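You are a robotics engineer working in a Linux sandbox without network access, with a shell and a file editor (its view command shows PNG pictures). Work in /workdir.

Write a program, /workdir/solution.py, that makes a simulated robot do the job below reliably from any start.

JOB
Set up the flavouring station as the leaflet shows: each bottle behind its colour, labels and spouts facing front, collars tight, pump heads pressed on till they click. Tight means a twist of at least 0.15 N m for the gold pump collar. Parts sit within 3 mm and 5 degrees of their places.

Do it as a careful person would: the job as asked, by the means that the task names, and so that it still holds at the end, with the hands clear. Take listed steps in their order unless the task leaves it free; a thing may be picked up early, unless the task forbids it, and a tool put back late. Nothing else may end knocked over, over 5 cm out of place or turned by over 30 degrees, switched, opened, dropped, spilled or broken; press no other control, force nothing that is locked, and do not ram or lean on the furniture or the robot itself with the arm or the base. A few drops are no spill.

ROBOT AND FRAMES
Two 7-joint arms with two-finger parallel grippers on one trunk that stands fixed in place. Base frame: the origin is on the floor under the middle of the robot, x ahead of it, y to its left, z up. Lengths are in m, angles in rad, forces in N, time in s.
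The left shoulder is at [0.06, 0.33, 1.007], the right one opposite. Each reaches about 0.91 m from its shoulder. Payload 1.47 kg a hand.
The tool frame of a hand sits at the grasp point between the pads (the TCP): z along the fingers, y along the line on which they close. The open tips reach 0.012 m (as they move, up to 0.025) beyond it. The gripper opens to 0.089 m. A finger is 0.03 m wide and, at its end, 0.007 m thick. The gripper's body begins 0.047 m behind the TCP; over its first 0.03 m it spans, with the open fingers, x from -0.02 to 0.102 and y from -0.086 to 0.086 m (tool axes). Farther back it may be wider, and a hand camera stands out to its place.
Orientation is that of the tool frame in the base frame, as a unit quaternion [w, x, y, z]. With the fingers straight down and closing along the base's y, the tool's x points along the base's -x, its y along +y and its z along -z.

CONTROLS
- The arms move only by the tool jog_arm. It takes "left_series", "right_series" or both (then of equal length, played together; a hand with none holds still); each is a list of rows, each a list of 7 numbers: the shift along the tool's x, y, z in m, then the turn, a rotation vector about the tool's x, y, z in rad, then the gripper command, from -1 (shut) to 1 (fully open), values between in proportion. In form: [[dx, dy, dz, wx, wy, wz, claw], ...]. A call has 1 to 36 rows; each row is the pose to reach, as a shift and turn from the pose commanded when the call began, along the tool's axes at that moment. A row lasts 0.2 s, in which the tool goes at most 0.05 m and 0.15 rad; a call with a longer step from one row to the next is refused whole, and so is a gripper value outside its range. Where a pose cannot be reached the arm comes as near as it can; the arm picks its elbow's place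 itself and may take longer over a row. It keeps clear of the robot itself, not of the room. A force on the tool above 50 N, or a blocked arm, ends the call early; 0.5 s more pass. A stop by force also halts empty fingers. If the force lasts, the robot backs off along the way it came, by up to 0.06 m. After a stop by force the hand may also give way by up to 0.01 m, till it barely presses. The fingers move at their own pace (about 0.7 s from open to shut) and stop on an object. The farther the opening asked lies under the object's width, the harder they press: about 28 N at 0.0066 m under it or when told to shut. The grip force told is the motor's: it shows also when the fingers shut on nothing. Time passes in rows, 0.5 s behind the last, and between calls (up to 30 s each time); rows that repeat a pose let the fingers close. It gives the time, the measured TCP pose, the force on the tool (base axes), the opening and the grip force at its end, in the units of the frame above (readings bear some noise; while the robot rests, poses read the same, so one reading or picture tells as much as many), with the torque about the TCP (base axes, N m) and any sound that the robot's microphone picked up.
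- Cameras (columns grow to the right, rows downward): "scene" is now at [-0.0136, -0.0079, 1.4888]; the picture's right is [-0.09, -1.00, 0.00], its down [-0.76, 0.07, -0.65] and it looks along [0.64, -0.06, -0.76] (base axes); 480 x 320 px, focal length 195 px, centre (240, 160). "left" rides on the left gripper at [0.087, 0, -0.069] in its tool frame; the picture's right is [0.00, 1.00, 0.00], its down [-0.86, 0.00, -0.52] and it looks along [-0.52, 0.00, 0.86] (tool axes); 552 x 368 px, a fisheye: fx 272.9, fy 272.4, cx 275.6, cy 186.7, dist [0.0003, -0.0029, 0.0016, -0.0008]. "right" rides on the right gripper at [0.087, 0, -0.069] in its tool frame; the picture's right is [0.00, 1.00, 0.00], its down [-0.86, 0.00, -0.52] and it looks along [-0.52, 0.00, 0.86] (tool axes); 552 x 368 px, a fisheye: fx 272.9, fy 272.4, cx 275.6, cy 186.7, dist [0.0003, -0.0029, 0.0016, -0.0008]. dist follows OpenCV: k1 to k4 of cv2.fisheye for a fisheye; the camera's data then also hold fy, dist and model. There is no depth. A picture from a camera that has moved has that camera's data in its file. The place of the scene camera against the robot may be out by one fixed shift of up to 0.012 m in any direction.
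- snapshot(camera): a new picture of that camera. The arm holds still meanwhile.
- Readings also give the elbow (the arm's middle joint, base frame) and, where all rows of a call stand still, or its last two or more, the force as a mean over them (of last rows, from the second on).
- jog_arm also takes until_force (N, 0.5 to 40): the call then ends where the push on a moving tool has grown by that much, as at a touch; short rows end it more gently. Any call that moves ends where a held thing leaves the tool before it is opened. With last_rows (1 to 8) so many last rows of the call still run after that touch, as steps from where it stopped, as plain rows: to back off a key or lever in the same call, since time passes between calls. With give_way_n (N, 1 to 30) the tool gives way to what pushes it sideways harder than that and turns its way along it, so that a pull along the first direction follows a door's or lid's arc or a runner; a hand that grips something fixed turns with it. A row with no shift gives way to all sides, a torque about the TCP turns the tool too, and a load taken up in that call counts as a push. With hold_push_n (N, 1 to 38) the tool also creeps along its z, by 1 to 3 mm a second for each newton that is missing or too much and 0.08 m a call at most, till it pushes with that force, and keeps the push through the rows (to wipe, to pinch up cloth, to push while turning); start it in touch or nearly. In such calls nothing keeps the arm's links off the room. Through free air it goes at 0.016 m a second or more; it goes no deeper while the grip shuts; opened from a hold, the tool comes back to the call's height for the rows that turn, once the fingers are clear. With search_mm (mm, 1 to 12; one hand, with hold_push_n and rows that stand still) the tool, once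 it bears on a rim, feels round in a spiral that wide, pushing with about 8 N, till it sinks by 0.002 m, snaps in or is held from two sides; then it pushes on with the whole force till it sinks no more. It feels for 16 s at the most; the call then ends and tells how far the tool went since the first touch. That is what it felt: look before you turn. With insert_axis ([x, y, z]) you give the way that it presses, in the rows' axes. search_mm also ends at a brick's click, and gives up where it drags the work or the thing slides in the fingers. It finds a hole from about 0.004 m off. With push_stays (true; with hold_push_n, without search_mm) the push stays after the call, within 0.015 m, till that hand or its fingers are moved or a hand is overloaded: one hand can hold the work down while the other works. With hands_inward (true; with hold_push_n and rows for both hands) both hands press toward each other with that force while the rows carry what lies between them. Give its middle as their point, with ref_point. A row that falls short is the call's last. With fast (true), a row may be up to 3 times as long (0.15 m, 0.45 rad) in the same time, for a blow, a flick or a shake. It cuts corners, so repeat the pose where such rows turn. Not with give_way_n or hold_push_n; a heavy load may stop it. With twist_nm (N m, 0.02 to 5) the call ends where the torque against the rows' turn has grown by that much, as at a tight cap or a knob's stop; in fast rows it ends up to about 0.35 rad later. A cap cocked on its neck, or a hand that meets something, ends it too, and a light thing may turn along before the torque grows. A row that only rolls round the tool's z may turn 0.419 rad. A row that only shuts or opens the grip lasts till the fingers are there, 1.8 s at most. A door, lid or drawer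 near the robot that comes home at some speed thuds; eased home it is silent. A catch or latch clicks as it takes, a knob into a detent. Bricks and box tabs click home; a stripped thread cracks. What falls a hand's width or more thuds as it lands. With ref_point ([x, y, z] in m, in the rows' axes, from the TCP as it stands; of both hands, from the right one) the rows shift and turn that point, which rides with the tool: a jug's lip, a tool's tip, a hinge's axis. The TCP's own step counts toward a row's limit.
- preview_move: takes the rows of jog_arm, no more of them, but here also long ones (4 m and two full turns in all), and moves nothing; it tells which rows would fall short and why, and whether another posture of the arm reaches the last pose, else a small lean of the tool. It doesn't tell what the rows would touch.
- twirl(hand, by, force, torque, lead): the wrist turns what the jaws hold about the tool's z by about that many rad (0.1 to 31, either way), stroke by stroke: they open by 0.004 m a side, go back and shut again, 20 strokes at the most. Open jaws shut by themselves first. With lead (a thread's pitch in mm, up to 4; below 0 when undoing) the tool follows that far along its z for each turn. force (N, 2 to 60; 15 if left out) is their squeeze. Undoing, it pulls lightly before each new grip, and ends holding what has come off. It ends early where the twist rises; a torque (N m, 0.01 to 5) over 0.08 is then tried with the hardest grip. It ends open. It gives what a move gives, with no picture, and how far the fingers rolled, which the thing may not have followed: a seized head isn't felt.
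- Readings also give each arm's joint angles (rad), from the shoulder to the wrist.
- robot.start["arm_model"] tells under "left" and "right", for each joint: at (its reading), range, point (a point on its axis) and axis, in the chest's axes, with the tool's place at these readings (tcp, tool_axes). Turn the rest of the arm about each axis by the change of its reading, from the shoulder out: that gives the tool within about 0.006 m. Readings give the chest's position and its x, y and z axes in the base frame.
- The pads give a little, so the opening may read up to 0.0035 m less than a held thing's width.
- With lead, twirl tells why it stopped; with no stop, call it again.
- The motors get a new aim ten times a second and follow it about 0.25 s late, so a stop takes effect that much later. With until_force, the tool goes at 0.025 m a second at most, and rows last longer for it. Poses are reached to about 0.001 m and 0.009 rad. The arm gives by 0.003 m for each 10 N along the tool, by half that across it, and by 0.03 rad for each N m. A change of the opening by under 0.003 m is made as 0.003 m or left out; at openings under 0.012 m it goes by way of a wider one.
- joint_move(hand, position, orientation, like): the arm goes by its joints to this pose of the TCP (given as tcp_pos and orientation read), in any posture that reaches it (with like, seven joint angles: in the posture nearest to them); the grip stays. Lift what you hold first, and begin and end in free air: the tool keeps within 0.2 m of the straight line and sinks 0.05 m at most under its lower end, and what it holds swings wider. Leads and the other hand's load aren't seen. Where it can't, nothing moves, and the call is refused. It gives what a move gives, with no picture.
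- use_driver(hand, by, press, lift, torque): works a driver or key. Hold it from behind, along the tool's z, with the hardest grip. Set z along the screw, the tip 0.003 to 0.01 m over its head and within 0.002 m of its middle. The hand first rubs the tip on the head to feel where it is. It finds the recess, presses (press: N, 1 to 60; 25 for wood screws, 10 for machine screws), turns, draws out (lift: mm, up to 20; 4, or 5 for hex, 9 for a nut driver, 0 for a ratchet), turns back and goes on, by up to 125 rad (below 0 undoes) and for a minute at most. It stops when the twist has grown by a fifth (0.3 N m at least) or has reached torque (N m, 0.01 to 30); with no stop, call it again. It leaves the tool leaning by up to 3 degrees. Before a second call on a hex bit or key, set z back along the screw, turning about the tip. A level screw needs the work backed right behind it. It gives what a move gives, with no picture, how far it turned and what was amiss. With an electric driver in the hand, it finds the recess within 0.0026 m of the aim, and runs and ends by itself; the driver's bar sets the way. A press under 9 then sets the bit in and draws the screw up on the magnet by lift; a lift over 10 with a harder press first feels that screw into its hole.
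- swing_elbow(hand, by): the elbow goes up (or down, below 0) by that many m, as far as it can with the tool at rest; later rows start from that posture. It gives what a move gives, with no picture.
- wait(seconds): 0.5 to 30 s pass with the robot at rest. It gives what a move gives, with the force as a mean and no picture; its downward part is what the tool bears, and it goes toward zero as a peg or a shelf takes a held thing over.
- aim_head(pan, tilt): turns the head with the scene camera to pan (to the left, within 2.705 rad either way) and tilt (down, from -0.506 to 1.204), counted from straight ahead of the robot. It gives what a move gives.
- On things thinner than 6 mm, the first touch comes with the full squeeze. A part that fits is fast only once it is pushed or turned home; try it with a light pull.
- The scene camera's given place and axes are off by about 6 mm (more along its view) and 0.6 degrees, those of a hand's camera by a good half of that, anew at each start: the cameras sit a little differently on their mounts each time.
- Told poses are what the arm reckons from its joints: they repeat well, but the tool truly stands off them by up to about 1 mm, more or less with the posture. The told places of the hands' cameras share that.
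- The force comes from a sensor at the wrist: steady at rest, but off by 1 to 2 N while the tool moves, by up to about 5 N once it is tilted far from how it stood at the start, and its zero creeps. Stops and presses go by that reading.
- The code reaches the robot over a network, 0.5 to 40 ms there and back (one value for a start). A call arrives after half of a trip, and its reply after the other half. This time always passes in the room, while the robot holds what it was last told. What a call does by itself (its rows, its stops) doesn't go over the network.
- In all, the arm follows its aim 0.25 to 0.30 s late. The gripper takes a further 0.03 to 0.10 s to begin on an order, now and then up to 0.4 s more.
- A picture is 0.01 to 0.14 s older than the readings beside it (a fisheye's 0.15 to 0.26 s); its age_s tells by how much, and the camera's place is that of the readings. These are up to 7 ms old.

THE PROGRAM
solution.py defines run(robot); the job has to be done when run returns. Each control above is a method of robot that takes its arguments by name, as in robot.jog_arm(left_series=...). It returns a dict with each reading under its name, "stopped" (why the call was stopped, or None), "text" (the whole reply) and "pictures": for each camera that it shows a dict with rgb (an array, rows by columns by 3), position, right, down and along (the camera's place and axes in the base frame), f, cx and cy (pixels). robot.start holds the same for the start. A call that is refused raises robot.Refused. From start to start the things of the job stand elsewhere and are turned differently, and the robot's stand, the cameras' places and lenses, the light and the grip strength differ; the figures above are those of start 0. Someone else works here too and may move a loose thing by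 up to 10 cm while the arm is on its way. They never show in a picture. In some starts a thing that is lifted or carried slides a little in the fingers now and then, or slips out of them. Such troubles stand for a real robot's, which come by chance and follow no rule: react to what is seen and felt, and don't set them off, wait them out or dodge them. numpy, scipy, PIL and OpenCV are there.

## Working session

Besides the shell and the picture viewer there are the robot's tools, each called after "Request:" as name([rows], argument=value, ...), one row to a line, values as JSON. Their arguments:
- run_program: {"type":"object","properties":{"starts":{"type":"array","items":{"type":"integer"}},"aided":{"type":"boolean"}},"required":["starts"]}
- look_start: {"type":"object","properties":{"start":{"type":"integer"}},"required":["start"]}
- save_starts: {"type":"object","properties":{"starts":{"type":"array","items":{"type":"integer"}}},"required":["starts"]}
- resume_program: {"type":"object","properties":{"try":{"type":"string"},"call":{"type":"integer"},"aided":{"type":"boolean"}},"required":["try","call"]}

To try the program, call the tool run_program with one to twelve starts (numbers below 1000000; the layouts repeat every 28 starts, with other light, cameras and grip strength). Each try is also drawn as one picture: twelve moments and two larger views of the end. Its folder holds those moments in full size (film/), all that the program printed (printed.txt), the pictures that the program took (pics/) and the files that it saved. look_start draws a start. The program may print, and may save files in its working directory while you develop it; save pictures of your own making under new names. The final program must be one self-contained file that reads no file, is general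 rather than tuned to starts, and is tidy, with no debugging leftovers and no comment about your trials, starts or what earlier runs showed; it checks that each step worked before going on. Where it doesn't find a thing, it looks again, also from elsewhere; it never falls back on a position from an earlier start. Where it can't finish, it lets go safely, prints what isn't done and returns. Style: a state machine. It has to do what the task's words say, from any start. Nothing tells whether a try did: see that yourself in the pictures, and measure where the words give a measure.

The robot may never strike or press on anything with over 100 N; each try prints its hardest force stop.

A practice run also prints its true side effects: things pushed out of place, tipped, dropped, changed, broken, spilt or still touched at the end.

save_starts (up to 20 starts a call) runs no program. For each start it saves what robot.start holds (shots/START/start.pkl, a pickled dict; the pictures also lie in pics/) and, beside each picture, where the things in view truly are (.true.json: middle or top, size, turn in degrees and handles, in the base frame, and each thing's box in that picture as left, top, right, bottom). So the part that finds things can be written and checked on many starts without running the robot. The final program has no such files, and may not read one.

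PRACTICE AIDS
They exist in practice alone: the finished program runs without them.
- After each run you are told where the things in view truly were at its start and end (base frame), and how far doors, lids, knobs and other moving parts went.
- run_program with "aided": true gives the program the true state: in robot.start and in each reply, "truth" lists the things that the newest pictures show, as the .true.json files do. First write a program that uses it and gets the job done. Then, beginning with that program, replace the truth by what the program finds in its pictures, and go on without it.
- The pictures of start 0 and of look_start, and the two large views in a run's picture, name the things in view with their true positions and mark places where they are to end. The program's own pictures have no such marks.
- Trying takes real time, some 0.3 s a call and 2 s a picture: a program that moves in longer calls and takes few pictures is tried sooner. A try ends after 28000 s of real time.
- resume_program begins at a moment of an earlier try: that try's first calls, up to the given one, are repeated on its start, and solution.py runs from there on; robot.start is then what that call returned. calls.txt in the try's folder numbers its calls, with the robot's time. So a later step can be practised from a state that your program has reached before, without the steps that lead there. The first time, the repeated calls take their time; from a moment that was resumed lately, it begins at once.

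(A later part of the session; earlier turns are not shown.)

```bash
cd /workdir && cat hooks.py && cat mock.py && cat dev.py && cat lg.sh dl.sh
```

```text
# ======== development hooks (not part of the final program)
import pickle as _pk, time as _tm, traceback as _tb
np.set_printoptions(precision=1, suppress=True, linewidth=220)
_LOG = open('log.txt', 'w'); _PICS = []; _ST = {'state': '', 'truth': [], 'clock': 0, 'n': 0}
_print = print
def _log(*a): _print(*a, file=_LOG, flush=True)
def print(*a):
    _log('!!', *a)
    if 'Drill' not in globals() or 'DRILL' in str(a[0]): _print('%.0f' % _ST['clock'], ' '.join(map(str, a))[:110])
class _Proxy:
    def __init__(s, r): s._r = r; s.start = r.start; s.Refused = r.Refused
    def __getattr__(s, k):
        def call(**kw):
            r = getattr(s._r, k)(**kw); _ST['n'] += 1; _ST['clock'] = r.get('clock', _ST['clock'])
            if k == 'snapshot':
                _ST['truth'] = r.get('truth') or []; S = _ST['S']; arm = S.arms[kw['camera'] == 'right']
                p = dict(r['pictures'][kw['camera']]); p.update(tag=_ST['state'], note=_ST.get('note'), layout=S.layout, step=S.step and STEPS.index(S.step), cam=kw['camera'], truth=r.get('truth'), tcp=arm.tool[:3, 3], R=arm.tool[:3, :3], opening=arm.opening,
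                    told=arm.mount_told, mount=arm.mount, stand=S.stand, in_hand=S.in_hand, done=[(d[0].name, d[1]) for d in S.done], loose=[(q.kind.name, q.frame) for q in S.loose], part=S.part and (S.part.kind.name, S.part.frame))
                p['rgb'] = cv2.imencode('.png', p['rgb'])[1]; _PICS.append(p); _log('  #%d pic %d' % (_ST['n'], len(_PICS) - 1))
            else:
                h = kw.get('hand') or ('left' if 'left_series' in kw else 'right')
                _log('  #%d %.1f %s %s n=%d %s' % (_ST['n'], _ST['clock'], k[:4], h[0], len(kw.get(h + '_series', [])), {a: b for a, b in kw.items() if a in ('until_force', 'twist_nm', 'hold_push_n', 'search_mm')} or ''),
                     np.array(r[h + '_tcp_pos']) * 1e3, 'F', np.array(r[h + '_wrist_force']), 'T %.2f %.2f %.2f' % tuple(r[h + '_ft_torque']), 'op %.1f' % (r[h + '_opening'] * 1e3), 'J', np.array(r[h + '_joint angles']), (r['stopped'] or '')[:14] if 'changed by as much' in (r['stopped'] or '') else (r['stopped'] or '')[:250], r.get('heard') or '', *['%s=%s' % (a, str(b)[:200]) for a, b in r.items() if not a.startswith(('left_', 'right_', 'chest', 'head pan')) and a not in ('clock', 'stopped', 'text', 'pictures', 'truth', 'heard')])
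            return r
        return call
_NAMES = {'drip pan': 'drip pan', 'grate': 'grate', 'orange bottle': 'caramel', 'green bottle': 'mint', 'red bottle': 'cherry', 'blue bottle': 'blueberry', 'pump': 'tube', 'collar': 'collar', 'head': 'head', 'stand': 'syrup stand'}
def _cmp(name, solids, F):
    P = carry(F, np.vstack([s.points for s in solids])); L = np.vstack([s.points for s in solids]); c = carry(F, (L.min(0) + L.max(0)) / 2)
    T = [t for t in _ST['truth'] if _NAMES[name] in t['name']]
    if not T: return '-'
    t = min(T, key=lambda t: np.linalg.norm(c - t['centre']))
    return '%s dyaw %.1f tilt %.1f/%s' % ((c - t['centre']) * 1e3, (heading(F) / DEG - t['yaw'] - 90 + 180) % 360 - 180, lean(F) / DEG, t['tilt'])
def _wrap(name):
    f = getattr(Station, name)
    def g(s, *a, **kw):
        old = _ST['state']; _ST['state'] = name; t = _tm.process_time()
        if not a and name != 'lay_down': _log(name.upper(), s.step and (s.step[0].name, s.step[1]))
        if name in ('inspect', 'look_twice'): _ST['note'] = a[1]
        try: r = f(s, *a, **kw)
        finally: _ST['state'] = old
        if name in ('calibrate', 'check_stand', 'note_stand'): _log('  stand', _cmp('stand', STAND, s.stand), *([np.r_[unscrew(q.mount_error)[:3] * 1e3, unscrew(q.mount_error)[3:] / DEG] for q in s.arms] if name == 'calibrate' else []))
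        if name == 'survey': _log('  known', [(q.kind.name[:6], (q.frame[:2, 3] * 1e3).round().tolist()) for q in s.loose if q.kind in a[1]])
        if name == 'dip': _log('  dip', r, 'height %.1f' % (s.height() * 1e3))
        if name == 'takes_stem': _log('  takes', r, 'height %.1f' % (s.height() * 1e3))
        if name == 'see_stand' and s.holding: _log('  carried', _cmp(s.part.kind.name, s.part.kind.solids, s.held))
        if name == 'see_target': _log('  target', (s.target - s.seat(s.step))[:3, 3] * 1e3, _cmp('pump', PUMP.solids, shifted(s.seat((PUMP, s.step[1])), (s.target - s.seat(s.step))[:3, 3])) if s.step[0] in (COLLAR, HEAD) else '')
        if name == 'locate': _log('  part', s.part.kind.name, _cmp(s.part.kind.name, s.part.kind.solids, s.part.frame), s.arm.name, 'tilt %.0f yaw %.0f' % (np.arccos(-s.grip[2, 2]) / DEG, np.arctan2(*ahead(s.grip)[1::-1]) / DEG))
        if name == 'close_in': _log('  seen', _cmp(s.part.kind.name, s.part.kind.solids, s.part.frame))
        if name == 'grasp' and s.holding and _ST['truth']: s.arm.snapshot(); _log('  lifted', _cmp(s.part.kind.name, s.part.kind.solids, s.held))
        if name == 'inspect': _log('  inspected', a[1] * 1e3, 'share %.2f' % r[0], 'at', carry(inverse(s.stand), carry(r[1], a[0].patch[2] * MM * UP)) * 1e3, 'z', (r[1][:3, 2] * 100).round(), 'x', (r[1][:3, 0] * 100).round(), _cmp(a[0].name, a[0].solids, r[1]))
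        if name == 'lay_down': _log('  laid', 'lean %.0f heading %.0f foot %.1f' % (lean(s.held) / DEG, heading(s.held) / DEG, 1e3 * (foot(s.part.kind.solids, s.held) - s.stand[2, 3])))
        if name == 'check_spout': _log('  spout %.1f' % ((heading(s.part.frame) - heading(s.stand)) / DEG), (s.part.frame - s.seat(s.step))[:3, 3] * 1e3); _ST.setdefault('spouts', []).append('%.1f' % ((heading(s.part.frame) - heading(s.stand)) / DEG))
        if name == 'tighten': _log('  turned %.0f' % (s.part.turned / DEG))
        if name in ('insert', 'tuck'): _log('  height %.1f' % (s.height() * 1e3))
        if name == 'verify': _log('  placed', s.step[0].name, _cmp(s.step[0].name, s.step[0].solids, s.seat(s.step)))
        if _tm.process_time() - t > 3: _log('  cpu', name, round(_tm.process_time() - t, 1))
        return r
    g.__name__ = name; setattr(Station, name, g)
for _n in 'find_stand calibrate take_stock choose locate close_in grasp bring tuck regrip insert tighten press release finish see_stand note_stand check_stand survey dip takes_stem push see_target verify recover give_up seek judge pick_up clasp inspect lay_down look_twice review turn_spout check_spout'.split():
    if hasattr(Station, _n): _wrap(_n)
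_finish = Station.finish
def finish(s):
    out = []; _ST['state'] = 'audit'; V = []
    for c in reversed(POCKETS): V += s.look_twice(HEAD, carry(s.seat((HEAD, c)), (-0.015, 0, 0.015)), 0.19)
    for c in POCKETS:
        step = (HEAD, c); seat = s.seat(step); o = s.scene(step); W = [v for v in V if in_sight(v, HEAD.solids, seat, o)]
        sh, F = max((_fit(W, HEAD.solids, seat @ pose(axes=turn(z=a * DEG)), (1.5, 1.5, 2, 1, 1, 4), o, (3, 2, 2, 2), 15 * MM * UP) for a in (-8, -4, 0, 4, 8)), key=by_first)
        out.append('%s %.2f dz%+.1f yaw%+.1f' % (c[0], sh, (F - seat)[2, 3] * 1e3, heading(F) / DEG))
    print(' | '.join(out)); print('seen', *_ST.get('spouts', [])); return _finish(s)
if globals().get('AUDIT', True): Station.finish = finish
_fit = fit
def fit(view, solids, *a, **k):
    r = _fit(view, solids, *a, **k)
    if _ST['state'] in ('see_stand', 'see_target', 'locate', 'close_in', 'verify', 'check_spout'): _log('  share %.2f' % r[0])
    return r
_regrasp = choose_regrasp
def choose_regrasp(arms, kind, frame, *a):
    r = arm, take, land, width, settled = _regrasp(arms, kind, frame, *a); d = lambda T: 'yaw %.0f tilt %.0f' % (np.arctan2(*ahead(T)[1::-1]) / DEG, np.arctan2(T[:3, 2] @ ahead(T), -T[2, 2]) / DEG); L = land @ inverse(take) @ settled
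    _log('  plan', arm.name, 'w', width, d(take), '->', d(land), 'lean %.0f heading %.0f' % (lean(L) / DEG, heading(L) / DEG)); return r
def run(robot):
    S = _ST['S'] = globals().get('Drill', Station)(_Proxy(robot))
    try: S.run()
    except Exception: _log(_tb.format_exc()); _print(_tb.format_exc()[-600:])
    finally: [_pk.dump(_PICS[i:i + 60], open('pics%d.pkl' % (i // 60), 'wb')) for i in range(0, len(_PICS), 60)]; _print('done', len(S.done), 'of', len(STEPS), 'clock', _ST['clock'])
# kinematic dry run: no pictures, truth stands in for vision
from dev import *
import sys,time
class Robot:
    class Refused(Exception): pass
    def __init__(s,st):
        s.start=pickle.load(open('shots/%d/start.pkl'%st,'rb')); s.r={k:v for k,v in s.start.items()}; s.r['stopped']=None
        s.ch={h:Chain(s.start['arm_model'][h],s.start['chest position']) for h in('left','right')}
        s.q={h:np.array(s.start[h+'_joint angles']) for h in s.ch}; s.cmd={h:s.ch[h].forward(s.q[h])[0] for h in s.ch}
        s.n=s.hops=0; s.warn=[]; s.S=None; s.elb=0
    def out(s,h):
        T=s.ch[h].forward(s.q[h])[0]; x,y,z,w=Rotation.from_matrix(T[:3,:3]).as_quat(); s.n+=1
        s.r.update({h+'_tcp_pos':T[:3,3],h+'_orientation':[w,x,y,z],h+'_joint angles':s.q[h]})
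        q=s.q[h]; s.elb=max(s.elb,(1 if h=='left' else -1)*np.sin(q[0])*np.sin(q[1])*.293)
        if np.abs(q[:6:2]).max()>2 and s.S.layout is not None or abs(q[6])>2.97: s.w('limit %s'%q)
        return dict(s.r)
    def w(s,t): s.warn.append('%s %s %s'%(s.S.step and title(s.S.step),s.S.state,t))
    def joint_move(s,hand,position,orientation,like):
        w,x,y,z=orientation; G=pose(position,Rotation.from_quat([x,y,z,w]).as_matrix()); c=s.ch[hand]; like=np.array(like)
        if distance(c.forward(like)[0],G)>.002: s.w('unreach %s'%G[:3,3])
        if like[3]<.42 or like[3]>2.92: s.w('J4 %s %s'%(G[:3,3],like))
        A=c.forward(s.q[hand])[0]; F=[c.forward(s.q[hand]+t*(like-s.q[hand]))[0] for t in(.25,.5,.75)]
        dev=max(distance(a,b) for a,b in zip(F,between(A,G,(.25,.5,.75))))
        if dev>.012 and s.S.layout is not None: s.w('dev %.0f %s %s'%(dev*1e3,s.q[hand],like))
        s.q[hand]=like; s.cmd[hand]=G; s.hops+=1; s.r['stopped']=None; return s.out(hand)
    def jog_arm(s,**k):
        h='left' if 'left_series' in k else 'right'; c=s.ch[h]; C=s.cmd[h]; q0=s.q[h]; prev=np.eye(4); s.r['stopped']=None; s.r['heard']=''
        for row in k[h+'_series']:
            d=unscrew(inverse(prev)@screw(np.array(row[:6]))); prev=screw(np.array(row[:6]))
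            if np.linalg.norm(d[:3])>.05 or np.linalg.norm(d[3:])>.15: s.w('long row')
            G=C@prev; q=s.q[h]
            for _ in range(8):
                T,J=c.forward(q); e=np.r_[G[:3,3]-T[:3,3],unscrew(G@inverse(T))[3:]]
                q=q+J.T@np.linalg.solve(J@J.T+1e-5*np.eye(6),e)
            if np.abs(q-s.q[h]).max()>.35: s.w('race %.2f %s'%(np.abs(q-s.q[h]).max(),q))
            s.q[h]=q
        s.cmd[h]=G; op=(row[6]+1)/2*FULL_OPENING; S=s.S
        s.r[h+'_opening']=op if op>0 else S.part.kind.width*MM
        s.r[h+'_ft_torque']=[0,0,0]
        if S.state=='press' and len(S.done)!=15 or S.state=='push' and k.get('until_force')==30: s.r['heard']='snap'
        if S.state=='push' and k.get('until_force')==3.5: s.r['stopped']='touch'
        if 'twist_nm' in k and S.part.turned>1000*DEG: s.r['stopped']='twist'; s.r[h+'_ft_torque']=[0,0,.3]
        return s.out(h)
class M(Station):
    def run(s):
        state=s.find_stand
        while state: s.state=state.__name__; state=state()
    def search_stand(s,v,c): return 1,s.true_stand
    def calibrate(s):
        for arm in s.arms:
            s.take_arm(arm)
            for a in (-32,0,32): arm.glide(arm.facing(carry(s.stand,(-.02,0,.02)),.3,a*DEG))
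        s.layout=s.stand
        for kinds in ([PUMP],list(BOTTLES.values())): s.survey(s.zone(kinds[0].zone),kinds)
        return s.choose
    def spot(s,v,kind,c): s.loose+=[p for p in s.all if p.kind is kind]
    def recognise(s,v,k,f,r,o): return 1,f
    def holds_twist(s,a,i): return True
    def takes_stem(s): Station.takes_stem(s); return True
    tl=[]
    def grasp(s):
        s.tl=s.tl+[s.arm.name[0]+'%.0f'%(tilt_of(s.grip)/DEG)+('/%.0f'%(s.stroke/DEG) if s.part.mounted else '')]
        return Station.grasp(s)
_h=Chain.way
def way(c,a,g):
    p=_h(c,a,g)
    if p is None: r.w('noway %s'%g[:3,3])
    elif len(p)>9: r.w('fallback %d %s %s'%(len(p),a,p[-1]))
    return p
Chain.way=way
S.fit=lambda v,so,f,*a,**k:(1,f)
S.in_sight=lambda *a:True
Arm.nudge=lambda s,d,most:(s.play([shifted(s.aim,d*(most/2)*MM)]),most/2)[1]
Arm.view=lambda s,p=None:None
for st in map(int,sys.argv[1:]):
    T=truth(st); g=lambda n:sorted([t for t in T if n in t['name']],key=lambda t:-t['centre'][1])
    loose=[Part(PAN,tpose(g('drip pan')[0])),Part(GRATE,tpose(g('grate')[0]))]
    for c,n in zip(reversed(POCKETS),('caramel','mint','cherry','blueberry')): loose.append(Part(BOTTLES[c],tpose(g(n)[0])))
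    loose+=[Part(PUMP,tpose(t)) for t in g('tube')]+[Part(COLLAR,tpose(t)) for t in g('collar')]+[Part(HEAD,shifted(tpose(t),(-.0455,0,0))) for t in g('collar')]
    for q in loose:
        if abs(heading(q.frame))>2: q.frame=q.frame@pose(axes=turn(z=np.pi))
    tg=g('grate')[0]['tilt']
    if tg>3: loose[1].frame=loose[1].frame@pose((0,0,.007))@pose(axes=turn(y=-tg*DEG*(1 if st%4 else -1)))
    if st%2: loose[0].frame=shifted(loose[0].frame,(.03,0,0))
    r=Robot(st); m=r.S=M(r); m.all=loose; m.true_stand=tpose(g('syrup stand')[0]); t0=time.time()
    try: m.run()
    except Trouble as e: r.w('TROUBLE %s'%e)
    print(st,m.true_stand[:2,3],'gt',tg,'done',len(m.done),'calls',r.n,'hops',r.hops,'elbow out %.2f'%r.elb,' '.join(m.tl)); [print('   '+w,flush=True) for w in r.warn[:4]]
from tools import *
import sol as S
from sol import *
np.set_printoptions(precision=2,suppress=True,linewidth=200)
def campose(p): return pose(p['position'],Rotation.from_matrix(np.array([p[k] for k in('right','down','along')]).T).as_matrix())
def told(P,h):
    L=[inverse(pose(p['tcp'],p['R']))@campose(p) for p in P if p['cam']==h]
    return L[0]@screw(np.mean([unscrew(inverse(L[0])@l) for l in L],0))
def view(p,T,M=None): return View(p,T,T if M is None else M,p['opening'])
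def tpose(t):
    return pose([*t['centre'][:2],t['foot_top_z'][0]],turn(z=(t['yaw']+90)*DEG))
def find_t(P,name):
    out={}
    for p in P:
        for t in p['truth'] or []:
            if name in t['name']: out[tuple(t['centre'])]=t
    return list(out.values())
def draw(v,items,f=3,roi=None,gamma=0.8,reach=2):
    im=up(np.ascontiguousarray(v.rgb[:,:,::-1]),f); im=(255*(im/255.)**gamma).astype(np.uint8)
    allp=[]
    for solids,frame,others in items:
        o=Outline(v,solids,frame,others); off,c=o.measure(v,reach); allp.append(o.pixels)
        for q,n,d,cc in zip(o.pixels,o.normals,off,c):
            a=((q+.5)*f-.5); col=(0,255,0) if cc>.5 and abs(d)<.5 else (0,255,255) if cc>.5 and abs(d)<1 else (0,0,255)
            cv2.circle(im,tuple((a*16).astype(int)),16,col,-1,cv2.LINE_AA,4)
    if roi=='auto':
        q=np.vstack(allp)
        if len(q):
            a=np.maximum(q.min(0)-15,0).astype(int); b=(q.max(0)+15).astype(int); im=im[a[1]*f:b[1]*f,a[0]*f:b[0]*f]
    elif roi: im=im[roi[1]*f:roi[3]*f,roi[0]*f:roi[2]*f]
    return im
from scipy.spatial import cKDTree
def bundle(sights,makers,dims,dsig,groups,reaches=(5,4,3,2,2,2)):
    """sights: (view,makerkey,arg,[group keys],place(*xs),others(*xs)); makers[key](dims,arg)->solids; groups: key->sigma array"""
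    dims=dict(dims); names=list(dsig); idx={}; n=len(names)
    for k,s in groups.items(): idx[k]=np.arange(n,n+len(s)); n+=len(s)
    sig=np.r_[[dsig[k] for k in names],np.concatenate([np.array(s,float) for s in groups.values()])]
    x=np.zeros(n); d0=dict(dims)
    for reach in reaches:
        cur={**d0,**{k:d0[k]+x[i]*sig[i] for i,k in enumerate(names)}}
        cache={}; rows=[]
        for v,mk,arg,gs,place,others in sights:
            if (mk,arg) not in cache:
                base=makers[mk](cur,arg); pert=[]
                P0=np.vstack([s.points for s in base]); T0=0
                for k in names:
                    sh=makers[mk]({**cur,k:cur[k]+0.1},arg); D=[]
                    for a,b in zip(base,sh):
                        dd=np.zeros_like(a.points)
                        if True:
                            _,j=cKDTree(np.c_[b.points,0.01*np.abs(b.marks[1])]).query(np.c_[a.points,0.01*np.abs(a.marks[1])])
                            dd=b.points[j]-a.points; dd-=(dd*b.marks[1][j]).sum(1)[:,None]*b.marks[1][j]; dd[np.linalg.norm(dd,axis=1)>0.0003]=0
                        D.append(dd/0.1)
                    pert.append(np.vstack(D))
                cache[mk,arg]=base,cKDTree(P0),pert
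            base,tree,pert=cache[mk,arg]
            xs=lambda x:[x[idx[g]]*sig[idx[g]] for g in gs]
            F=place(*xs(x)); o=Outline(v,base,F,others(*xs(x)))
            if len(o.points)<5: continue
            off,c=o.measure(v,reach); j=tree.query(o.points)[1]
            f=lambda F,P:((v.pixels(carry(F,P))-o.pixels)*o.normals).sum(1)
            cols=[];J=[]
            for i,k in enumerate(names): cols.append(i); J.append(f(F,o.points+pert[i][j]*0.01)/0.01*sig[i])
            for g in gs:
                for i in idx[g]:
                    y=x.copy(); y[i]+=0.01; cols.append(i); J.append(f(place(*xs(y)),o.points)/0.01)
            rows.append((np.array(cols),np.array(J).T,-off,c*min(1,40/len(c))/.09,mk))
        x0=x.copy()
        for scale in (reach,reach/2,reach/4,reach/4):
            H=np.eye(n); g=np.zeros(n); st={}
            for cols,J,r,w,mk in rows:
                e=r+J@(x-x0)[cols]; ww=w/(1+(e/scale)**2)**2
                H[np.ix_(cols,cols)]+=J.T@(ww[:,None]*J); g[cols]+=J.T@(ww*(J@x0[cols]-r)); st.setdefault(mk,[]).append(np.abs(e[w>0]))
            x=np.linalg.solve(H,g)
    sd=np.sqrt(np.diag(np.linalg.inv(H)))*sig
    print({k:'%.2f±%.2f'%(d0[k]+x[i]*sig[i],sd[i]) for i,k in enumerate(names)})
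    print({k:(round(np.median(np.concatenate(e)),2),round((np.concatenate(e)<1).mean(),2)) for k,e in st.items()})
    return {**d0,**{k:d0[k]+x[i]*sig[i] for i,k in enumerate(names)}},{k:x[i]*sig[i] for k,i in idx.items()}
def loadrun(name):
    import glob
    P=sum((pickle.load(open(f,'rb')) for f in sorted(glob.glob(f'runs/{name}/pics*.pkl'),key=lambda f:(len(f),f))),[])
    for p in P: p['rgb']=cv2.imdecode(p['rgb'],1)
    return P
def pview(p): return View(p,p['told'],p['mount'],round(p['opening'],4))
KINDS={k.name:k for k in [PAN,GRATE,PUMP,COLLAR,HEAD,*BOTTLES.values()]}
def show(name,idx,out='v/a.png',n=2,f=1.5):
    P=loadrun(name); cv2.imwrite(out,grid([up(bgr(P[i]),f) for i in idx],n))
_C=['orange','green','red','blue']; OLD=[(PAN,None),(GRATE,None)]+[(BOTTLES[c],c) for c in _C]+[(k,c) for k in SETS for c in _C]
def pscene(p):
    st=Station.__new__(Station); st.stand=p['stand']; st.layout=p.get('layout',p['stand']); st.done=[(KINDS[i[0]],i[1]) if type(i) is tuple else OLD[i] for i in p['done']]; st.loose=[Part(KINDS[n],f) for n,f in p['loose']]; st.part=st.in_hand=None
    return st
def crop(v,kind,frame,others=(),size=260,marks=True):
    f=4; c=v.pixels(carry(inverse(v.camera)@frame,np.mean(bounds(kind.solids,np.eye(4)),0))); lo,hi=bounds(kind.solids,np.eye(4))
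    r=int(0.62*(hi-lo).max()*v.focal[0]/np.linalg.norm(frame[:3,3]-v.camera[:3,3]))+8
    im=draw(v,[(kind.solids,inverse(v.camera)@frame,v.relative(others))] if marks else [],f=f)
    im=cv2.copyMakeBorder(im,600,600,600,600,0); x,y=(np.clip(c,0,v.size)*f+600).astype(int); r=min(r*f,590)
    return cv2.resize(im[y-r:y+r,x-r:x+r],(size,size),interpolation=cv2.INTER_AREA)
#!/bin/sh
# lg.sh run from-pattern nlines
sed -E "s/(left|right) joints allow[^]]*\]//; s/stopped in row [0-9]+ \((left|right) hand\)=.*//; s/ +/ /g; s/'//g" runs/$1/log.txt | awk -v p="$2" -v k="${4:-1}" '$0~p{c++} c>=k' | head -${3:-40} | cut -c1-${W:-200}
#!/bin/sh
# digest of a drill log
grep -E '^(DROP|!!|  inspected|  plan|  laid)' runs/$1/log.txt | sed -E "s/ +/ /g; s/\. / /g; s/\.\]/]/g; s/the commanded pose.*//; s/ inspected \[[^]]*\] share/ I/; s/dyaw.*tilt/t/" | awk '!/^ I 0.[0-4]/' | uniq | cut -c1-${W:-150} | sed -n "${2:-1},${3:-60}p"
```

```bash
cd /workdir && grep -c '^PUSH' runs/02[2-7]_start*/log.txt | grep -v ':0' ; W=135 ./lg.sh 027_start136 '^PUSH' 26 | sed 's/ T .*op/ op/; s/J \[.*\]//'; for s in 128 136 143 144; do echo == $s; cat runs/027_start$s/printed.txt | cut -c1-170 | head -14; done
```

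```text
runs/025_start5/log.txt:5
runs/027_start136/log.txt:14
PUSH (head, blue)
 #1213 1808.1 join l n=0 [595. 122.2 985.9] F [-1.5 -2. 0. ] op 88.4  
 #1214 1809.2 join l n=0 [ 536.8 208.4 1017.8] F [-1.8 -1.9 -0.1] op 88.4  
 #1215 1810.4 join l n=0 [ 478.3 294.1 1048.8] F [-1.4 -2.3 -0.6] op 88.4  
 #1216 1811.6 join l n=0 [ 419.7 379.9 1080. ] F [-1.6 -1.7 -0.1] op 88.4  
 #1217 1812.9 join r n=0 [ 511.8 -306.7 1059.6] F [ 0.9 -0.2 -0.1] op 48.4  
 #1218 1814.9 join r n=0 [ 600.1 -237.3 1039.2] F [ 0.9 0.3 -0.3] op 48.4  
 #1219 1816.1 join r n=0 [ 690.7 -164.9 1017.8] F [ 0.9 -0.1 -0.1] op 48.4  
 #1220 1817.7 join r n=0 [781.3 -94.2 996.8] F [ 1.1 0.1 -0.5] op 48.4  
 #1221 1819.8 jog_ r n=2 [780.6 -93. 997.3] F [ 1. -0.1 -0.4] op 0.0  
 #1222 1821.0 jog_ r n=3 [780.5 -93.1 983.8] F [ 0.9 0. -0.3] op 0.0  
 #1223 1824.9 jog_ r n=19 {until_force: 3.5} [780.5 -92.3 964.8] F [0.9 0. 0.5] op 0.0 J [ 0.3 0.7 -0. 1.1 -0. 0.8 0.1
 #1224 1826.9 jog_ r n=7 {until_force: 30} [781.2 -92.1 964.7] F [-0.2 -0.5 5.9] op 0.0 J [ 0.3 0.7 -0. 1.1 -0. 0.8 0
 #1225 1828.8 jog_ r n=7 {until_force: 30} [780. -92.3 964.6] F [ 1.6 0.4 10.9] op 0.0 J [ 0.3 0.7 -0. 1.2 -0. 0.8 0.1
 #1226 1830.8 jog_ r n=7 {until_force: 30} [781.1 -92.2 964.5] F [-2. -0.9 17.1] op 0.0 J [ 0.3 0.7 -0. 1.2 -0. 0.8 0
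 #1227 1833.0 jog_ r n=8 {until_force: 30} [779.5 -92.7 964.3] F [ 1.3 0.5 21.4] op 0.0 J [ 0.3 0.7 -0. 1.2 -0. 0.8 0
 #1228 1834.9 jog_ r n=7 {until_force: 30} [780.5 -92.2 964.2] F [-3.1 -1.6 27.3] op 0.0 J [ 0.3 0.7 -0. 1.2 -0. 0.8 
 #1229 1837.6 jog_ r n=8 {until_force: 30} [780.1 -92.6 964.7] F [0.3 0.2 2.2] op 0.0 J [ 0.3 0.7 -0. 1.2 -0. 0.7 0.1
 #1230 1839.5 jog_ r n=7 {until_force: 30} [780.6 -92.5 964.7] F [-0.6 -0.4 7.2] op 0.0 J [ 0.3 0.7 -0. 1.2 -0. 0.7 0
 #1231 1840.5 jog_ r n=2 [780.4 -92.6 964.8] F [ 0.5 -0.2 1.9] ops so far=1
 #1232 1841.8 jog_ r n=4 [780.3 -92.5 993.5] F [ 1.1 0.2 -0.4] ops so far=1
!! push: the head does not click
RECOVER (head, blue)
 #1233 1843.4 jog_ r n=2 [780.3 -92.5 993.5] F [ 1. 0.3 -0.3] ops so far=1
 #1234 1845.0 jog_ r n=5 [ 780.5 -92.6 1043. ] F [ 1. 0.2 -0.4] ops so far=
CHECK_STAND (head, blue)
== 128
173 tuck: the drip pan does not go into its place
393 grasp: the right hand was stopped: stopped in row 6 (right hand): the held thing left the tool; the commanded 
2232 b 0.82 dz+0.7 yaw-0.3 | r 0.73 dz+0.9 yaw-0.6 | g 0.77 dz+1.0 yaw+0.9 | o 0.79 dz+1.4 yaw-1.5
2232 seen -0.1 -0.9 1.0 -6.2 7.5 -6.1 6.2 -0.4
done 18 of 18 clock 2241.6
== 136
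322 grasp: the left hand was stopped: stopped in row 6 (left hand): the held thing left the tool; the commanded po
1795 check_spout: the left hand does not reach its goal
1842 push: the head does not click
1878 push: the head does not click
1914 push: the head does not click
1972 check_spout: the left hand does not reach its goal
2018 push: the head does not click
2077 check_spout: the left hand does not reach its goal
2125 push: the head does not click
2183 check_spout: the left hand does not reach its goal
2229 push: the head does not click
2290 check_spout: the left hand does not reach its goal
2335 push: the head does not click
2396 check_spout: the left hand does not reach its goal
== 143
996 tighten: the collar binds before it is down
1992 close_in: the head has been moved
2103 b 0.73 dz+1.5 yaw+0.4 | r 0.68 dz+1.4 yaw+0.6 | g 0.72 dz+1.3 yaw+0.7 | o 0.79 dz+0.9 yaw+2.2
2103 seen 0.1 1.1 0.7 2.8
done 18 of 18 clock 2112.4
== 144
1443 locate: the head is not where it was
1850 b 0.78 dz+0.7 yaw-0.7 | r 0.69 dz+0.8 yaw+2.5 | g 0.73 dz+0.6 yaw+0.4 | o 0.80 dz+0.8 yaw+9.6
1850 seen -8.6 9.1 -0.7 2.6 0.4 -5.9 6.1 -10.4 2.0
done 18 of 18 clock 1859.4
```

```bash
cd /workdir && cat src/p5_plan.py && sed -n 1,171p src/p1_geometry.py
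```

```text
# ---------------------------------------------------------------- planning

TILTS = np.arange(5, 51, 5) * DEG
BEST_TILT = 18 * DEG
YAWS = np.arange(-75, 76, 5) * DEG
IMPOSSIBLE = 1e4
CLASP_PLAY = 14          # mm by which the fingers open wider than a clasp


def possible(option):
    return option[0] < IMPOSSIBLE


def skew(kind, frame):
    """How far an upright part is turned from the way it is to face."""
    period = np.pi if kind.corner else 2 * np.pi
    return (heading(frame) + period / 2) % period - period / 2 if kind.yaws else 0.0


def grip_pose(kind, yaw, tilt):
    """The tool's pose in the frame of the part that it grips, with the part well inside the pads' edges."""
    axes, inset = tool_axes(yaw, tilt), min(10, 3 / np.sin(tilt))
    pinch = np.add(kind.pinch, inset * np.sin(tilt) * UP) * MM
    return pose(pinch - axes @ [(inset - 15) * MM, 0, finger_tip(kind.width * MM)], axes)


def grip_poses(kind, tilt):
    return [grip_pose(kind, yaw, tilt) for yaw in (np.multiply(kind.yaws, DEG) if kind.yaws else YAWS)]


def pinch_point(kind, frame):
    return carry(frame, np.multiply(kind.pinch, MM))


def lookout(arm, kind, frame, direction):
    """The pose from which a hand looks at a part along a level direction, as steeply as suits the arm."""
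    back, up, tilt = kind.standoff
    point, yaw = pinch_point(kind, frame), np.arctan2(direction[1], direction[0])
    plain = pose(point + (up * UP - back * turn(z=yaw)[:, 0]) * MM, tool_axes(yaw, tilt * DEG)) @ pose((0, 0, -0.02))
    options = [(angle, pivot(point, turn(*plain[:3, 1] * angle * DEG)) @ plain)
               for angle in (0, 7, 14, 21, -7, -14, -21)]
    return min(options, key=lambda option: (option[0] / 7) ** 2 + stretch(arm, option[1]) + folding(arm, option[1]))[1]


def room(tool, opening, obstacles):
    """How near the hand comes to the obstacle points."""
    return gaps([(hand_shape(opening), np.eye(4))], carry(inverse(tool), obstacles)).min()


def stretch(arm, tool):
    """The cost of a tool pose that leaves little reach."""
    slack = arm.slack(tool) / MM
    return max(35 - slack, 0) ** 2 / 20 + IMPOSSIBLE * (slack < 6)


def folding(arm, tool):
    """The cost of a tool pose at which the elbow is folded far."""
    return (max(arm.chain.posture(tool)[3] - 2.65, 0) * 25) ** 2


def stiffness(arm, tool):
    """The cost of a tool pose, and of the last of the way down to it, at which the joints move the tool badly."""
    postures = [arm.chain.posture(shifted(tool, height * UP)) for height in (0, 0.05)]
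    agility, leeway = (min(map(measure, postures)) for measure in (arm.chain.agility, arm.chain.leeway))
    return (max(0.16 - agility, 0) * 40) ** 2 + folding(arm, tool) + IMPOSSIBLE * (leeway < 0.05)


def strain(arm, tool, opening, obstacles):
    """The cost of a tool pose: little reach left, little room round the hand, a wrist turned far aside,
    or an arm across the robot's chest."""
    cost = max(stretch(arm, tool), stretch(arm, shifted(tool, 0.08 * UP)))
    if cost > IMPOSSIBLE:
        return IMPOSSIBLE
    gap = room(tool, opening * MM, obstacles) / MM
    natural = unit((tool[:3, 3] - arm.shoulder) * (1, 1, 0))
    across = max(-arm.side * tool[1, 3] / MM, 0)
    return cost + max(8 - gap, 0) ** 2 + IMPOSSIBLE * (gap < -4) + 10 * (1 - natural @ ahead(tool)) + (across / 50) ** 2


def near(obstacles, point):
    """Those obstacle points that a hand could meet as its finger tips come down to a point."""
    points = obstacles[np.linalg.norm(obstacles - point, axis=1) < 0.32]
    points = np.vstack([points - drop * UP for drop in (0, 0.02, 0.04)])
    return np.vstack([points[points[:, 2] > point[2] + 2 * MM], point - UP])


def hemmed_in(kind, frame, obstacles):
    """Whether other things leave the fingers no room round an upright part."""
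    points = near(obstacles, pinch_point(kind, frame))
    return all(room(frame @ grip, kind.opening * MM, points) < MM for grip in grip_poses(kind, BEST_TILT))


def choose_grip(arms, kind, frame, seat, obstacles):
    """Chooses the arm, the tool's pose at the part, and its pose with the part in its place."""
    round_part, round_seat = (near(obstacles, pinch_point(kind, place)) for place in (frame, seat))
    leans = [pivot(np.multiply(kind.pinch, MM), turn(y=-angle * DEG)) for angle in kind.leans]
    options = []
    for arm in arms:
        for tilt in TILTS:
            grips = grip_poses(kind, tilt)
            takes = [min(((strain(arm, frame @ leaning @ grip, kind.opening, round_part) + 10 * lean(leaning),
                           leaning @ grip) for leaning in leans), key=by_first) for grip in grips]
            puts = [(strain(arm, seat @ grip, kind.opening, round_seat), grip) for grip in grips]
            if kind.yaws:
                take, put = min(zip(takes, puts), key=lambda pair: pair[0][0] + pair[1][0])
            else:
                take, put = min(takes, key=by_first), min(puts, key=by_first)
            cost = take[0] + put[0] + ((tilt - BEST_TILT) / (8 * DEG)) ** 2 + arm.handicap
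            if cost < IMPOSSIBLE:
                cost += stiffness(arm, frame @ take[1]) + stiffness(arm, seat @ put[1])
                options.append((cost, arm, take[1], put[1]))
    if not options:
        raise Trouble(f"no hand gets at both the {kind.name} and its place")
    return min(options, key=by_first)[1:]


def in_the_way(kind, frame, width):
    """Whether a part, given in the tool frame, meets the gripper's body or has a wider piece between the pads."""
    points = cloud([(kind.solids, frame)])
    x, y, z = points.T / MM
    bulges = kind is PUMP and ((np.abs(x) < 16) & (np.abs(y) > width / 2 + 2) & (z < finger_tip(width * MM) / MM)).any()
    return bulges or HAND_BODY[0].gaps(points).min() < 2 * MM


def clasp_poses(kind, frame, table):
    """Yields the ways in which level pads can take a part as it lies: a cost, the tool's pose, the width,
    and the pose that the part takes on as they shut."""
    for clasp in kind.clasps:
        ends = carry(frame, np.multiply(clasp, MM))
        point, across, width = ends.mean(0), unit(ends[1] - ends[0]), round(np.linalg.norm(ends[1] - ends[0]) / MM)
        if abs(across[2]) > 0.45:
            continue
        settled, tip = pivot(point, swing(across, unit(across * (1, 1, 0)))) @ frame, finger_tip(width * MM)
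        floor = point[2] - 6 * MM if kind.corner else foot(kind.solids, frame)
        for side, tilt, aside in product((-90, 90), range(-25, 66, 10), (-9, -5, 0, 5, 9)):
            axes = tool_axes(np.arctan2(across[1], across[0]) + side * DEG, tilt * DEG)
            tool = pose(point, axes) @ pose((aside * MM, 0, 13 * MM - tip))
            tool = tool @ pose((0, 0, min(foot(finger_shape(width * MM), tool) - floor, 0) / np.cos(tilt * DEG)))
            x, _, z = carry(inverse(tool), ends).T
            margin = min(0.015 - np.abs(x).max(), tip - z.max()) / MM
            headroom = (foot(HAND_BODY, tool) - table) / MM
            if margin > 2 and headroom > 5 and not in_the_way(kind, inverse(tool) @ settled, width):
                cost = max(8 - margin, 0) ** 2 + (max(28 - headroom, 0) / 4) ** 2 + (across[2] / 0.1) ** 2
                yield cost, tool, width, settled


def landing_tilt(kind, in_hand, width):
    """The cost and the tilt of the tool at which a held part is upright, or else as near to that as it can rest.
    A squat part rights itself from a fair slant."""
    low, high = bounds(kind.solids, np.eye(4))
    slant, options = min((high - low)[:2].min() / high[2], 1) * 8 * DEG, []
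    for tilt in np.arange(-50, 91, 2.5) * DEG:
        tool = pose(axes=tool_axes(0, tilt))
        quarters = round(lean(tool @ in_hand) / (90 * DEG))
        low, high = bounds(kind.solids, tool @ in_hand)
        fall = low[2] - min(foot(finger_shape(width * MM), tool), foot(HAND_BODY, tool) - 12 * MM, low[2])
        cost = (IMPOSSIBLE if kind.corner else 200) * quarters + (quarters == 1) * (high - low)[2] / MM * 3
        cost += ((lean(tool @ in_hand) - quarters * 90 * DEG) / slant) ** 2 + (fall / (3 * MM)) ** 2
        options.append((cost + ((tilt - BEST_TILT) / (25 * DEG)) ** 2, tilt, fall))
    return min(options)


def landings(kind, in_hand, tilt, fall, bench, seat):
    """Yields costs and tool poses at which a held part comes down on the bench, facing front if it is upright.
    An upright pump cannot stand there, and comes down in its place."""
    for yaw in np.arange(-180, 180, 10) * DEG:
        tool = pose(axes=tool_axes(yaw, tilt))
        frame = tool @ in_hand
        low, high = bounds(kind.solids, frame)
        upright = lean(frame) < 45 * DEG
        if upright and kind is PUMP:
            shift = seat[:3, 3] - frame[:3, 3]
        else:
            shift = bench - np.r_[(low + high)[:2] / 2, low[2] - fall]
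        yield upright * min((skew(kind, frame) / (10 * DEG)) ** 2, 100), shifted(tool, shift)


def choose_regrasp(arms, kind, frame, bench, seat, obstacles, tried):
    """Chooses how to take a part that lies anyhow and set it down better, in a way that has not been tried yet:
    the arm, the tool's poses for both, the width, and the part's pose once it is gripped."""
    takes, options = [], []
    round_part, round_landing = (near(obstacles, point) for point in (
        np.r_[frame[:2, 3], foot(kind.solids, frame)], pinch_point(kind, seat) if kind is PUMP else bench))
    for cost, take, width, settled in clasp_poses(kind, frame, bench[2]):
        cost += 40 * sum(distance(take, other) < 0.03 and angle_between(take, other) < 25 * DEG for other in tried)
        firsts = [(cost + strain(arm, take, width + CLASP_PLAY, round_part) + arm.handicap, arm) for arm in arms]
        if min(firsts, key=by_first)[0] < IMPOSSIBLE:
            second, *landing = landing_tilt(kind, inverse(take) @ settled, width)
            takes += [(first + second, arm, take, landing, width, settled) for first, arm in firsts]
    judged = ((cost + stiffness(arm, take), arm, take, *rest) for cost, arm, take, *rest in sorted(takes, key=by_first))
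    for first, arm, take, landing, width, settled in islice(filter(possible, judged), 50):
        for second, land in landings(kind, inverse(take) @ settled, *landing, bench, seat):
            cost = first + second + strain(arm, land, width + CLASP_PLAY, round_landing)
            options.append((cost, arm, take, land, width, settled))
    judged = ((cost + stiffness(arm, land), arm, take, land, *rest)
              for cost, arm, take, land, *rest in filter(possible, sorted(options, key=by_first)))
    best = min(islice(filter(possible, judged), 40), key=by_first, default=None)
    if best is None:
        raise Trouble(f"no hand gets at the {kind.name} as it lies")
    return best[1:]


def choose_stroke(arms, collar, obstacles):
    """Chooses the arm that is to turn a collar, the tool's pose as a stroke begins, and the stroke's angle."""
    points = near(obstacles, pinch_point(COLLAR, collar))
    options = []
    for tilt in TILTS:
        grips = grip_poses(COLLAR, tilt)
        rooms = [room(collar @ grip, COLLAR.opening * MM, points) for grip in grips]
        for arm in arms:
            margins = np.minimum(rooms, [arm.slack(shifted(collar @ grip, 0.06 * UP)) / 6 for grip in grips])
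            for index in np.flatnonzero(margins > 0):
                agility = arm.chain.agility(arm.chain.posture(collar @ grips[index]))
                margins[index] = min(margins[index], (agility - 0.14) / 10)
            for low in range(len(YAWS)):
                for high in range(low + 4, min(low + 21, len(YAWS))):
                    worth = 20 * min(margins[low:high + 1].min() / MM, 4) + high - low - 20 * abs(tilt - BEST_TILT)
                    options.append((worth - arm.handicap / 2, arm, grips[high], YAWS[high] - YAWS[low]))
    return max(options, key=by_first)[1:]


def route(start, goal, body, obstacles, floor):
    """The stops on the lowest of a few ways from one tool pose to another: up, across and down.
    The body is given as points in the tool frame."""
    cell, origin = 5 * MM, np.array([0.0, -1.0])
    heights = np.full((240, 400), floor, np.float32)

    def cells(points):
        return tuple(np.clip((points[:, :2] - origin) / cell, 0, np.subtract(heights.shape, 1)).astype(int).T)
    np.maximum.at(heights, cells(obstacles), obstacles[:, 2])
    heights = cv2.dilate(heights, cv2.getStructuringElement(cv2.MORPH_ELLIPSE, (7, 7)))
    (x0, y0, z0), (x1, y1, z1) = start[:3, 3], goal[:3, 3]
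    options = []
    for lane in (None, *(min(x0, x1) - back for back in (0, 0.06, 0.09, 0.12))):
        corners = [] if lane is None else [pose((lane, y0, z0), start[:3, :3]), pose((lane, y1, z1), goal[:3, :3])]
        stops = [start, *corners, goal]
        height, length = min(z0, z1), 0
        for a, b in zip(stops, stops[1:]):
            length += distance(a, b)
            count = int(max(distance(a, b), 0.1 * angle_between(a, b)) / 0.015) + 3
            for frame in between(a, b, np.linspace(0, 1, count)):
                points = carry(frame, body)
                height = max(height, frame[2, 3] + (heights[cells(points)] - points[:, 2]).max() + 12 * MM)
        options.append((height + 0.15 * length, [shifted(stop, max(height - stop[2, 3], 0) * UP) for stop in stops]))
    stops = [start] + min(options, key=by_first)[1] + [goal]
    return [b for a, b in zip(stops, stops[1:-1]) if distance(a, b) > 2 * MM and distance(b, goal) > 2 * MM]
"""Sets up the flavouring station: pan, grate, bottles, pumps, collars and heads, in the leaflet's order."""
from copy import copy
from dataclasses import dataclass
from functools import lru_cache
from itertools import islice, product
from operator import itemgetter

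import cv2
import numpy as np
from scipy.spatial import ConvexHull
from scipy.spatial.transform import Rotation

MM = 0.001
DEG = np.pi / 180
UP = np.array([0.0, 0.0, 1.0])
by_first = itemgetter(0)


# ---------------------------------------------------------------- poses (4 x 4 matrices)

def pose(position=(0, 0, 0), axes=None):
    result = np.eye(4)
    result[:3, 3] = position
    if axes is not None:
        result[:3, :3] = axes
    return result


def turn(x=0.0, y=0.0, z=0.0):
    return cv2.Rodrigues(np.array([x, y, z], float))[0]


def screw(six):
    """The pose made of a shift and a rotation vector."""
    return pose(six[:3], turn(*six[3:]))


def unscrew(frame):
    return np.r_[frame[:3, 3], Rotation.from_matrix(frame[:3, :3]).as_rotvec()]


def inverse(frame):
    return pose(-frame[:3, :3].T @ frame[:3, 3], frame[:3, :3].T)


def carry(frame, points):
    return np.asarray(points) @ frame[:3, :3].T + frame[:3, 3]


def shifted(frame, by):
    return pose(frame[:3, 3] + by, frame[:3, :3])


def pivot(point, axes):
    """A turn about a point."""
    return pose(point, axes) @ pose(np.negative(point))


def distance(a, b):
    return np.linalg.norm(a[:3, 3] - b[:3, 3])


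def angle_between(a, b):
    return np.linalg.norm(unscrew(inverse(a) @ b)[3:])


def heading(frame):
    return np.arctan2(frame[1, 0] - frame[0, 1], frame[0, 0] + frame[1, 1])


def lean(frame):
    return np.arccos(np.clip(frame[2, 2], -1, 1))


def unit(vectors):
    return vectors / (np.linalg.norm(vectors, axis=-1, keepdims=True) + 1e-12)


def swing(start, goal):
    """The shortest turn that takes one direction to another."""
    return turn(*unit(np.cross(start, goal)) * np.arccos(np.clip(np.dot(start, goal), -1, 1)))


def lattice(xs, ys, zs):
    return np.stack(np.meshgrid(xs, ys, zs), axis=-1).reshape(-1, 3)


# ---------------------------------------------------------------- shapes (given in mm)

class Solid:
    """A convex piece of a thing. Its look names the colour that tells it from its surroundings."""

    def __init__(self, corners, look=None):
        corners = np.array(corners, float) * MM
        hull = ConvexHull(corners)
        self.look, self.corners = look, corners
        self.planes = np.unique(hull.equations.round(7), axis=0)
        self.centre = (corners.min(0) + corners.max(0)) / 2
        self.radius = np.linalg.norm(corners - self.centre, axis=1).max()
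        rows = []
        for face, others in enumerate(hull.neighbors):
            for corner, other in enumerate(others):
                normals = hull.equations[[face, other], :3]
                if face < other and normals[0] @ normals[1] < 0.9999:
                    a, b = corners[np.delete(hull.simplices[face], corner)]
                    count = max(1, round(np.linalg.norm(b - a) / (2.5 * MM)))
                    rows += [(a + (b - a) * (k + 0.5) / count, unit(b - a), *normals) for k in range(count)]
        self.marks = np.array(rows).transpose(1, 0, 2)
        self.points = self.marks[0]

    def entry(self, eye, rays):
        """How far each ray runs before it enters the solid."""
        depth = np.full(len(rays), np.inf)
        offset = self.centre - eye
        near = offset @ offset - (rays @ offset) ** 2 < self.radius ** 2
        slope = rays[near] @ self.planes[:, :3].T
        reach = -(self.planes[:, :3] @ eye + self.planes[:, 3]) / np.where(slope == 0, 1e-12, slope)
        enter = np.where(slope < 0, reach, -np.inf).max(1)
        leave = np.where(slope >= 0, reach, np.inf).min(1)
        depth[near] = np.where((enter < leave) & (enter > 0), enter, np.inf)
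        return depth

    def gaps(self, points):
        """A lower bound of the distance of each point."""
        return (self.planes[:, :3] @ points.T + self.planes[:, 3:]).max(0)


def box(xs, ys, zs, look=None):
    return Solid([(x, y, z) for x in xs for y in ys for z in zs], look)


def lathe(rings, look=None, sides=32):
    """A round solid from (diameter, height) pairs."""
    angles = np.arange(sides) * 2 * np.pi / sides
    return Solid([(d / 2 * np.cos(a), d / 2 * np.sin(a), z) for d, z in rings for a in angles], look)


def rod(diameter, low, high, look=None):
    return lathe([(diameter, low), (diameter, high)], look)


def pipe(diameter, start, end, look=None):
    ring = carry(pose(axes=swing(UP, unit(np.subtract(end, start)))), [turn(z=a * DEG)[0] for a in range(0, 360, 30)])
    return Solid(np.vstack([ring * diameter / 2 + point for point in (start, end)]), look)


def slab(length, width, radius, zs, look=None):
    """A block with rounded upright edges."""
    angles = np.linspace(0, np.pi / 2, 4)
    return Solid([(sx * (length / 2 - radius + radius * np.cos(a)), sy * (width / 2 - radius + radius * np.sin(a)), z)
                  for a in angles for sx in (-1, 1) for sy in (-1, 1) for z in zs], look)


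def bounds(solids, frame):
    """The least and the greatest coordinates of a thing."""
    corners = carry(frame, np.vstack([solid.corners for solid in solids]))
    return corners.min(0), corners.max(0)


def foot(solids, frame):
    return bounds(solids, frame)[0][2]


def cloud(scene):
    """Points on the edges of a scene, which is a list of shapes with their poses."""
    return np.vstack([carry(frame, solid.points[::2]) for solids, frame in scene for solid in solids])


def gaps(scene, points):
    """How far each point is from a scene, at the least; below zero inside a solid."""
    return np.min([solid.gaps(carry(inverse(frame), points)) for solids, frame in scene for solid in solids], axis=0)
```

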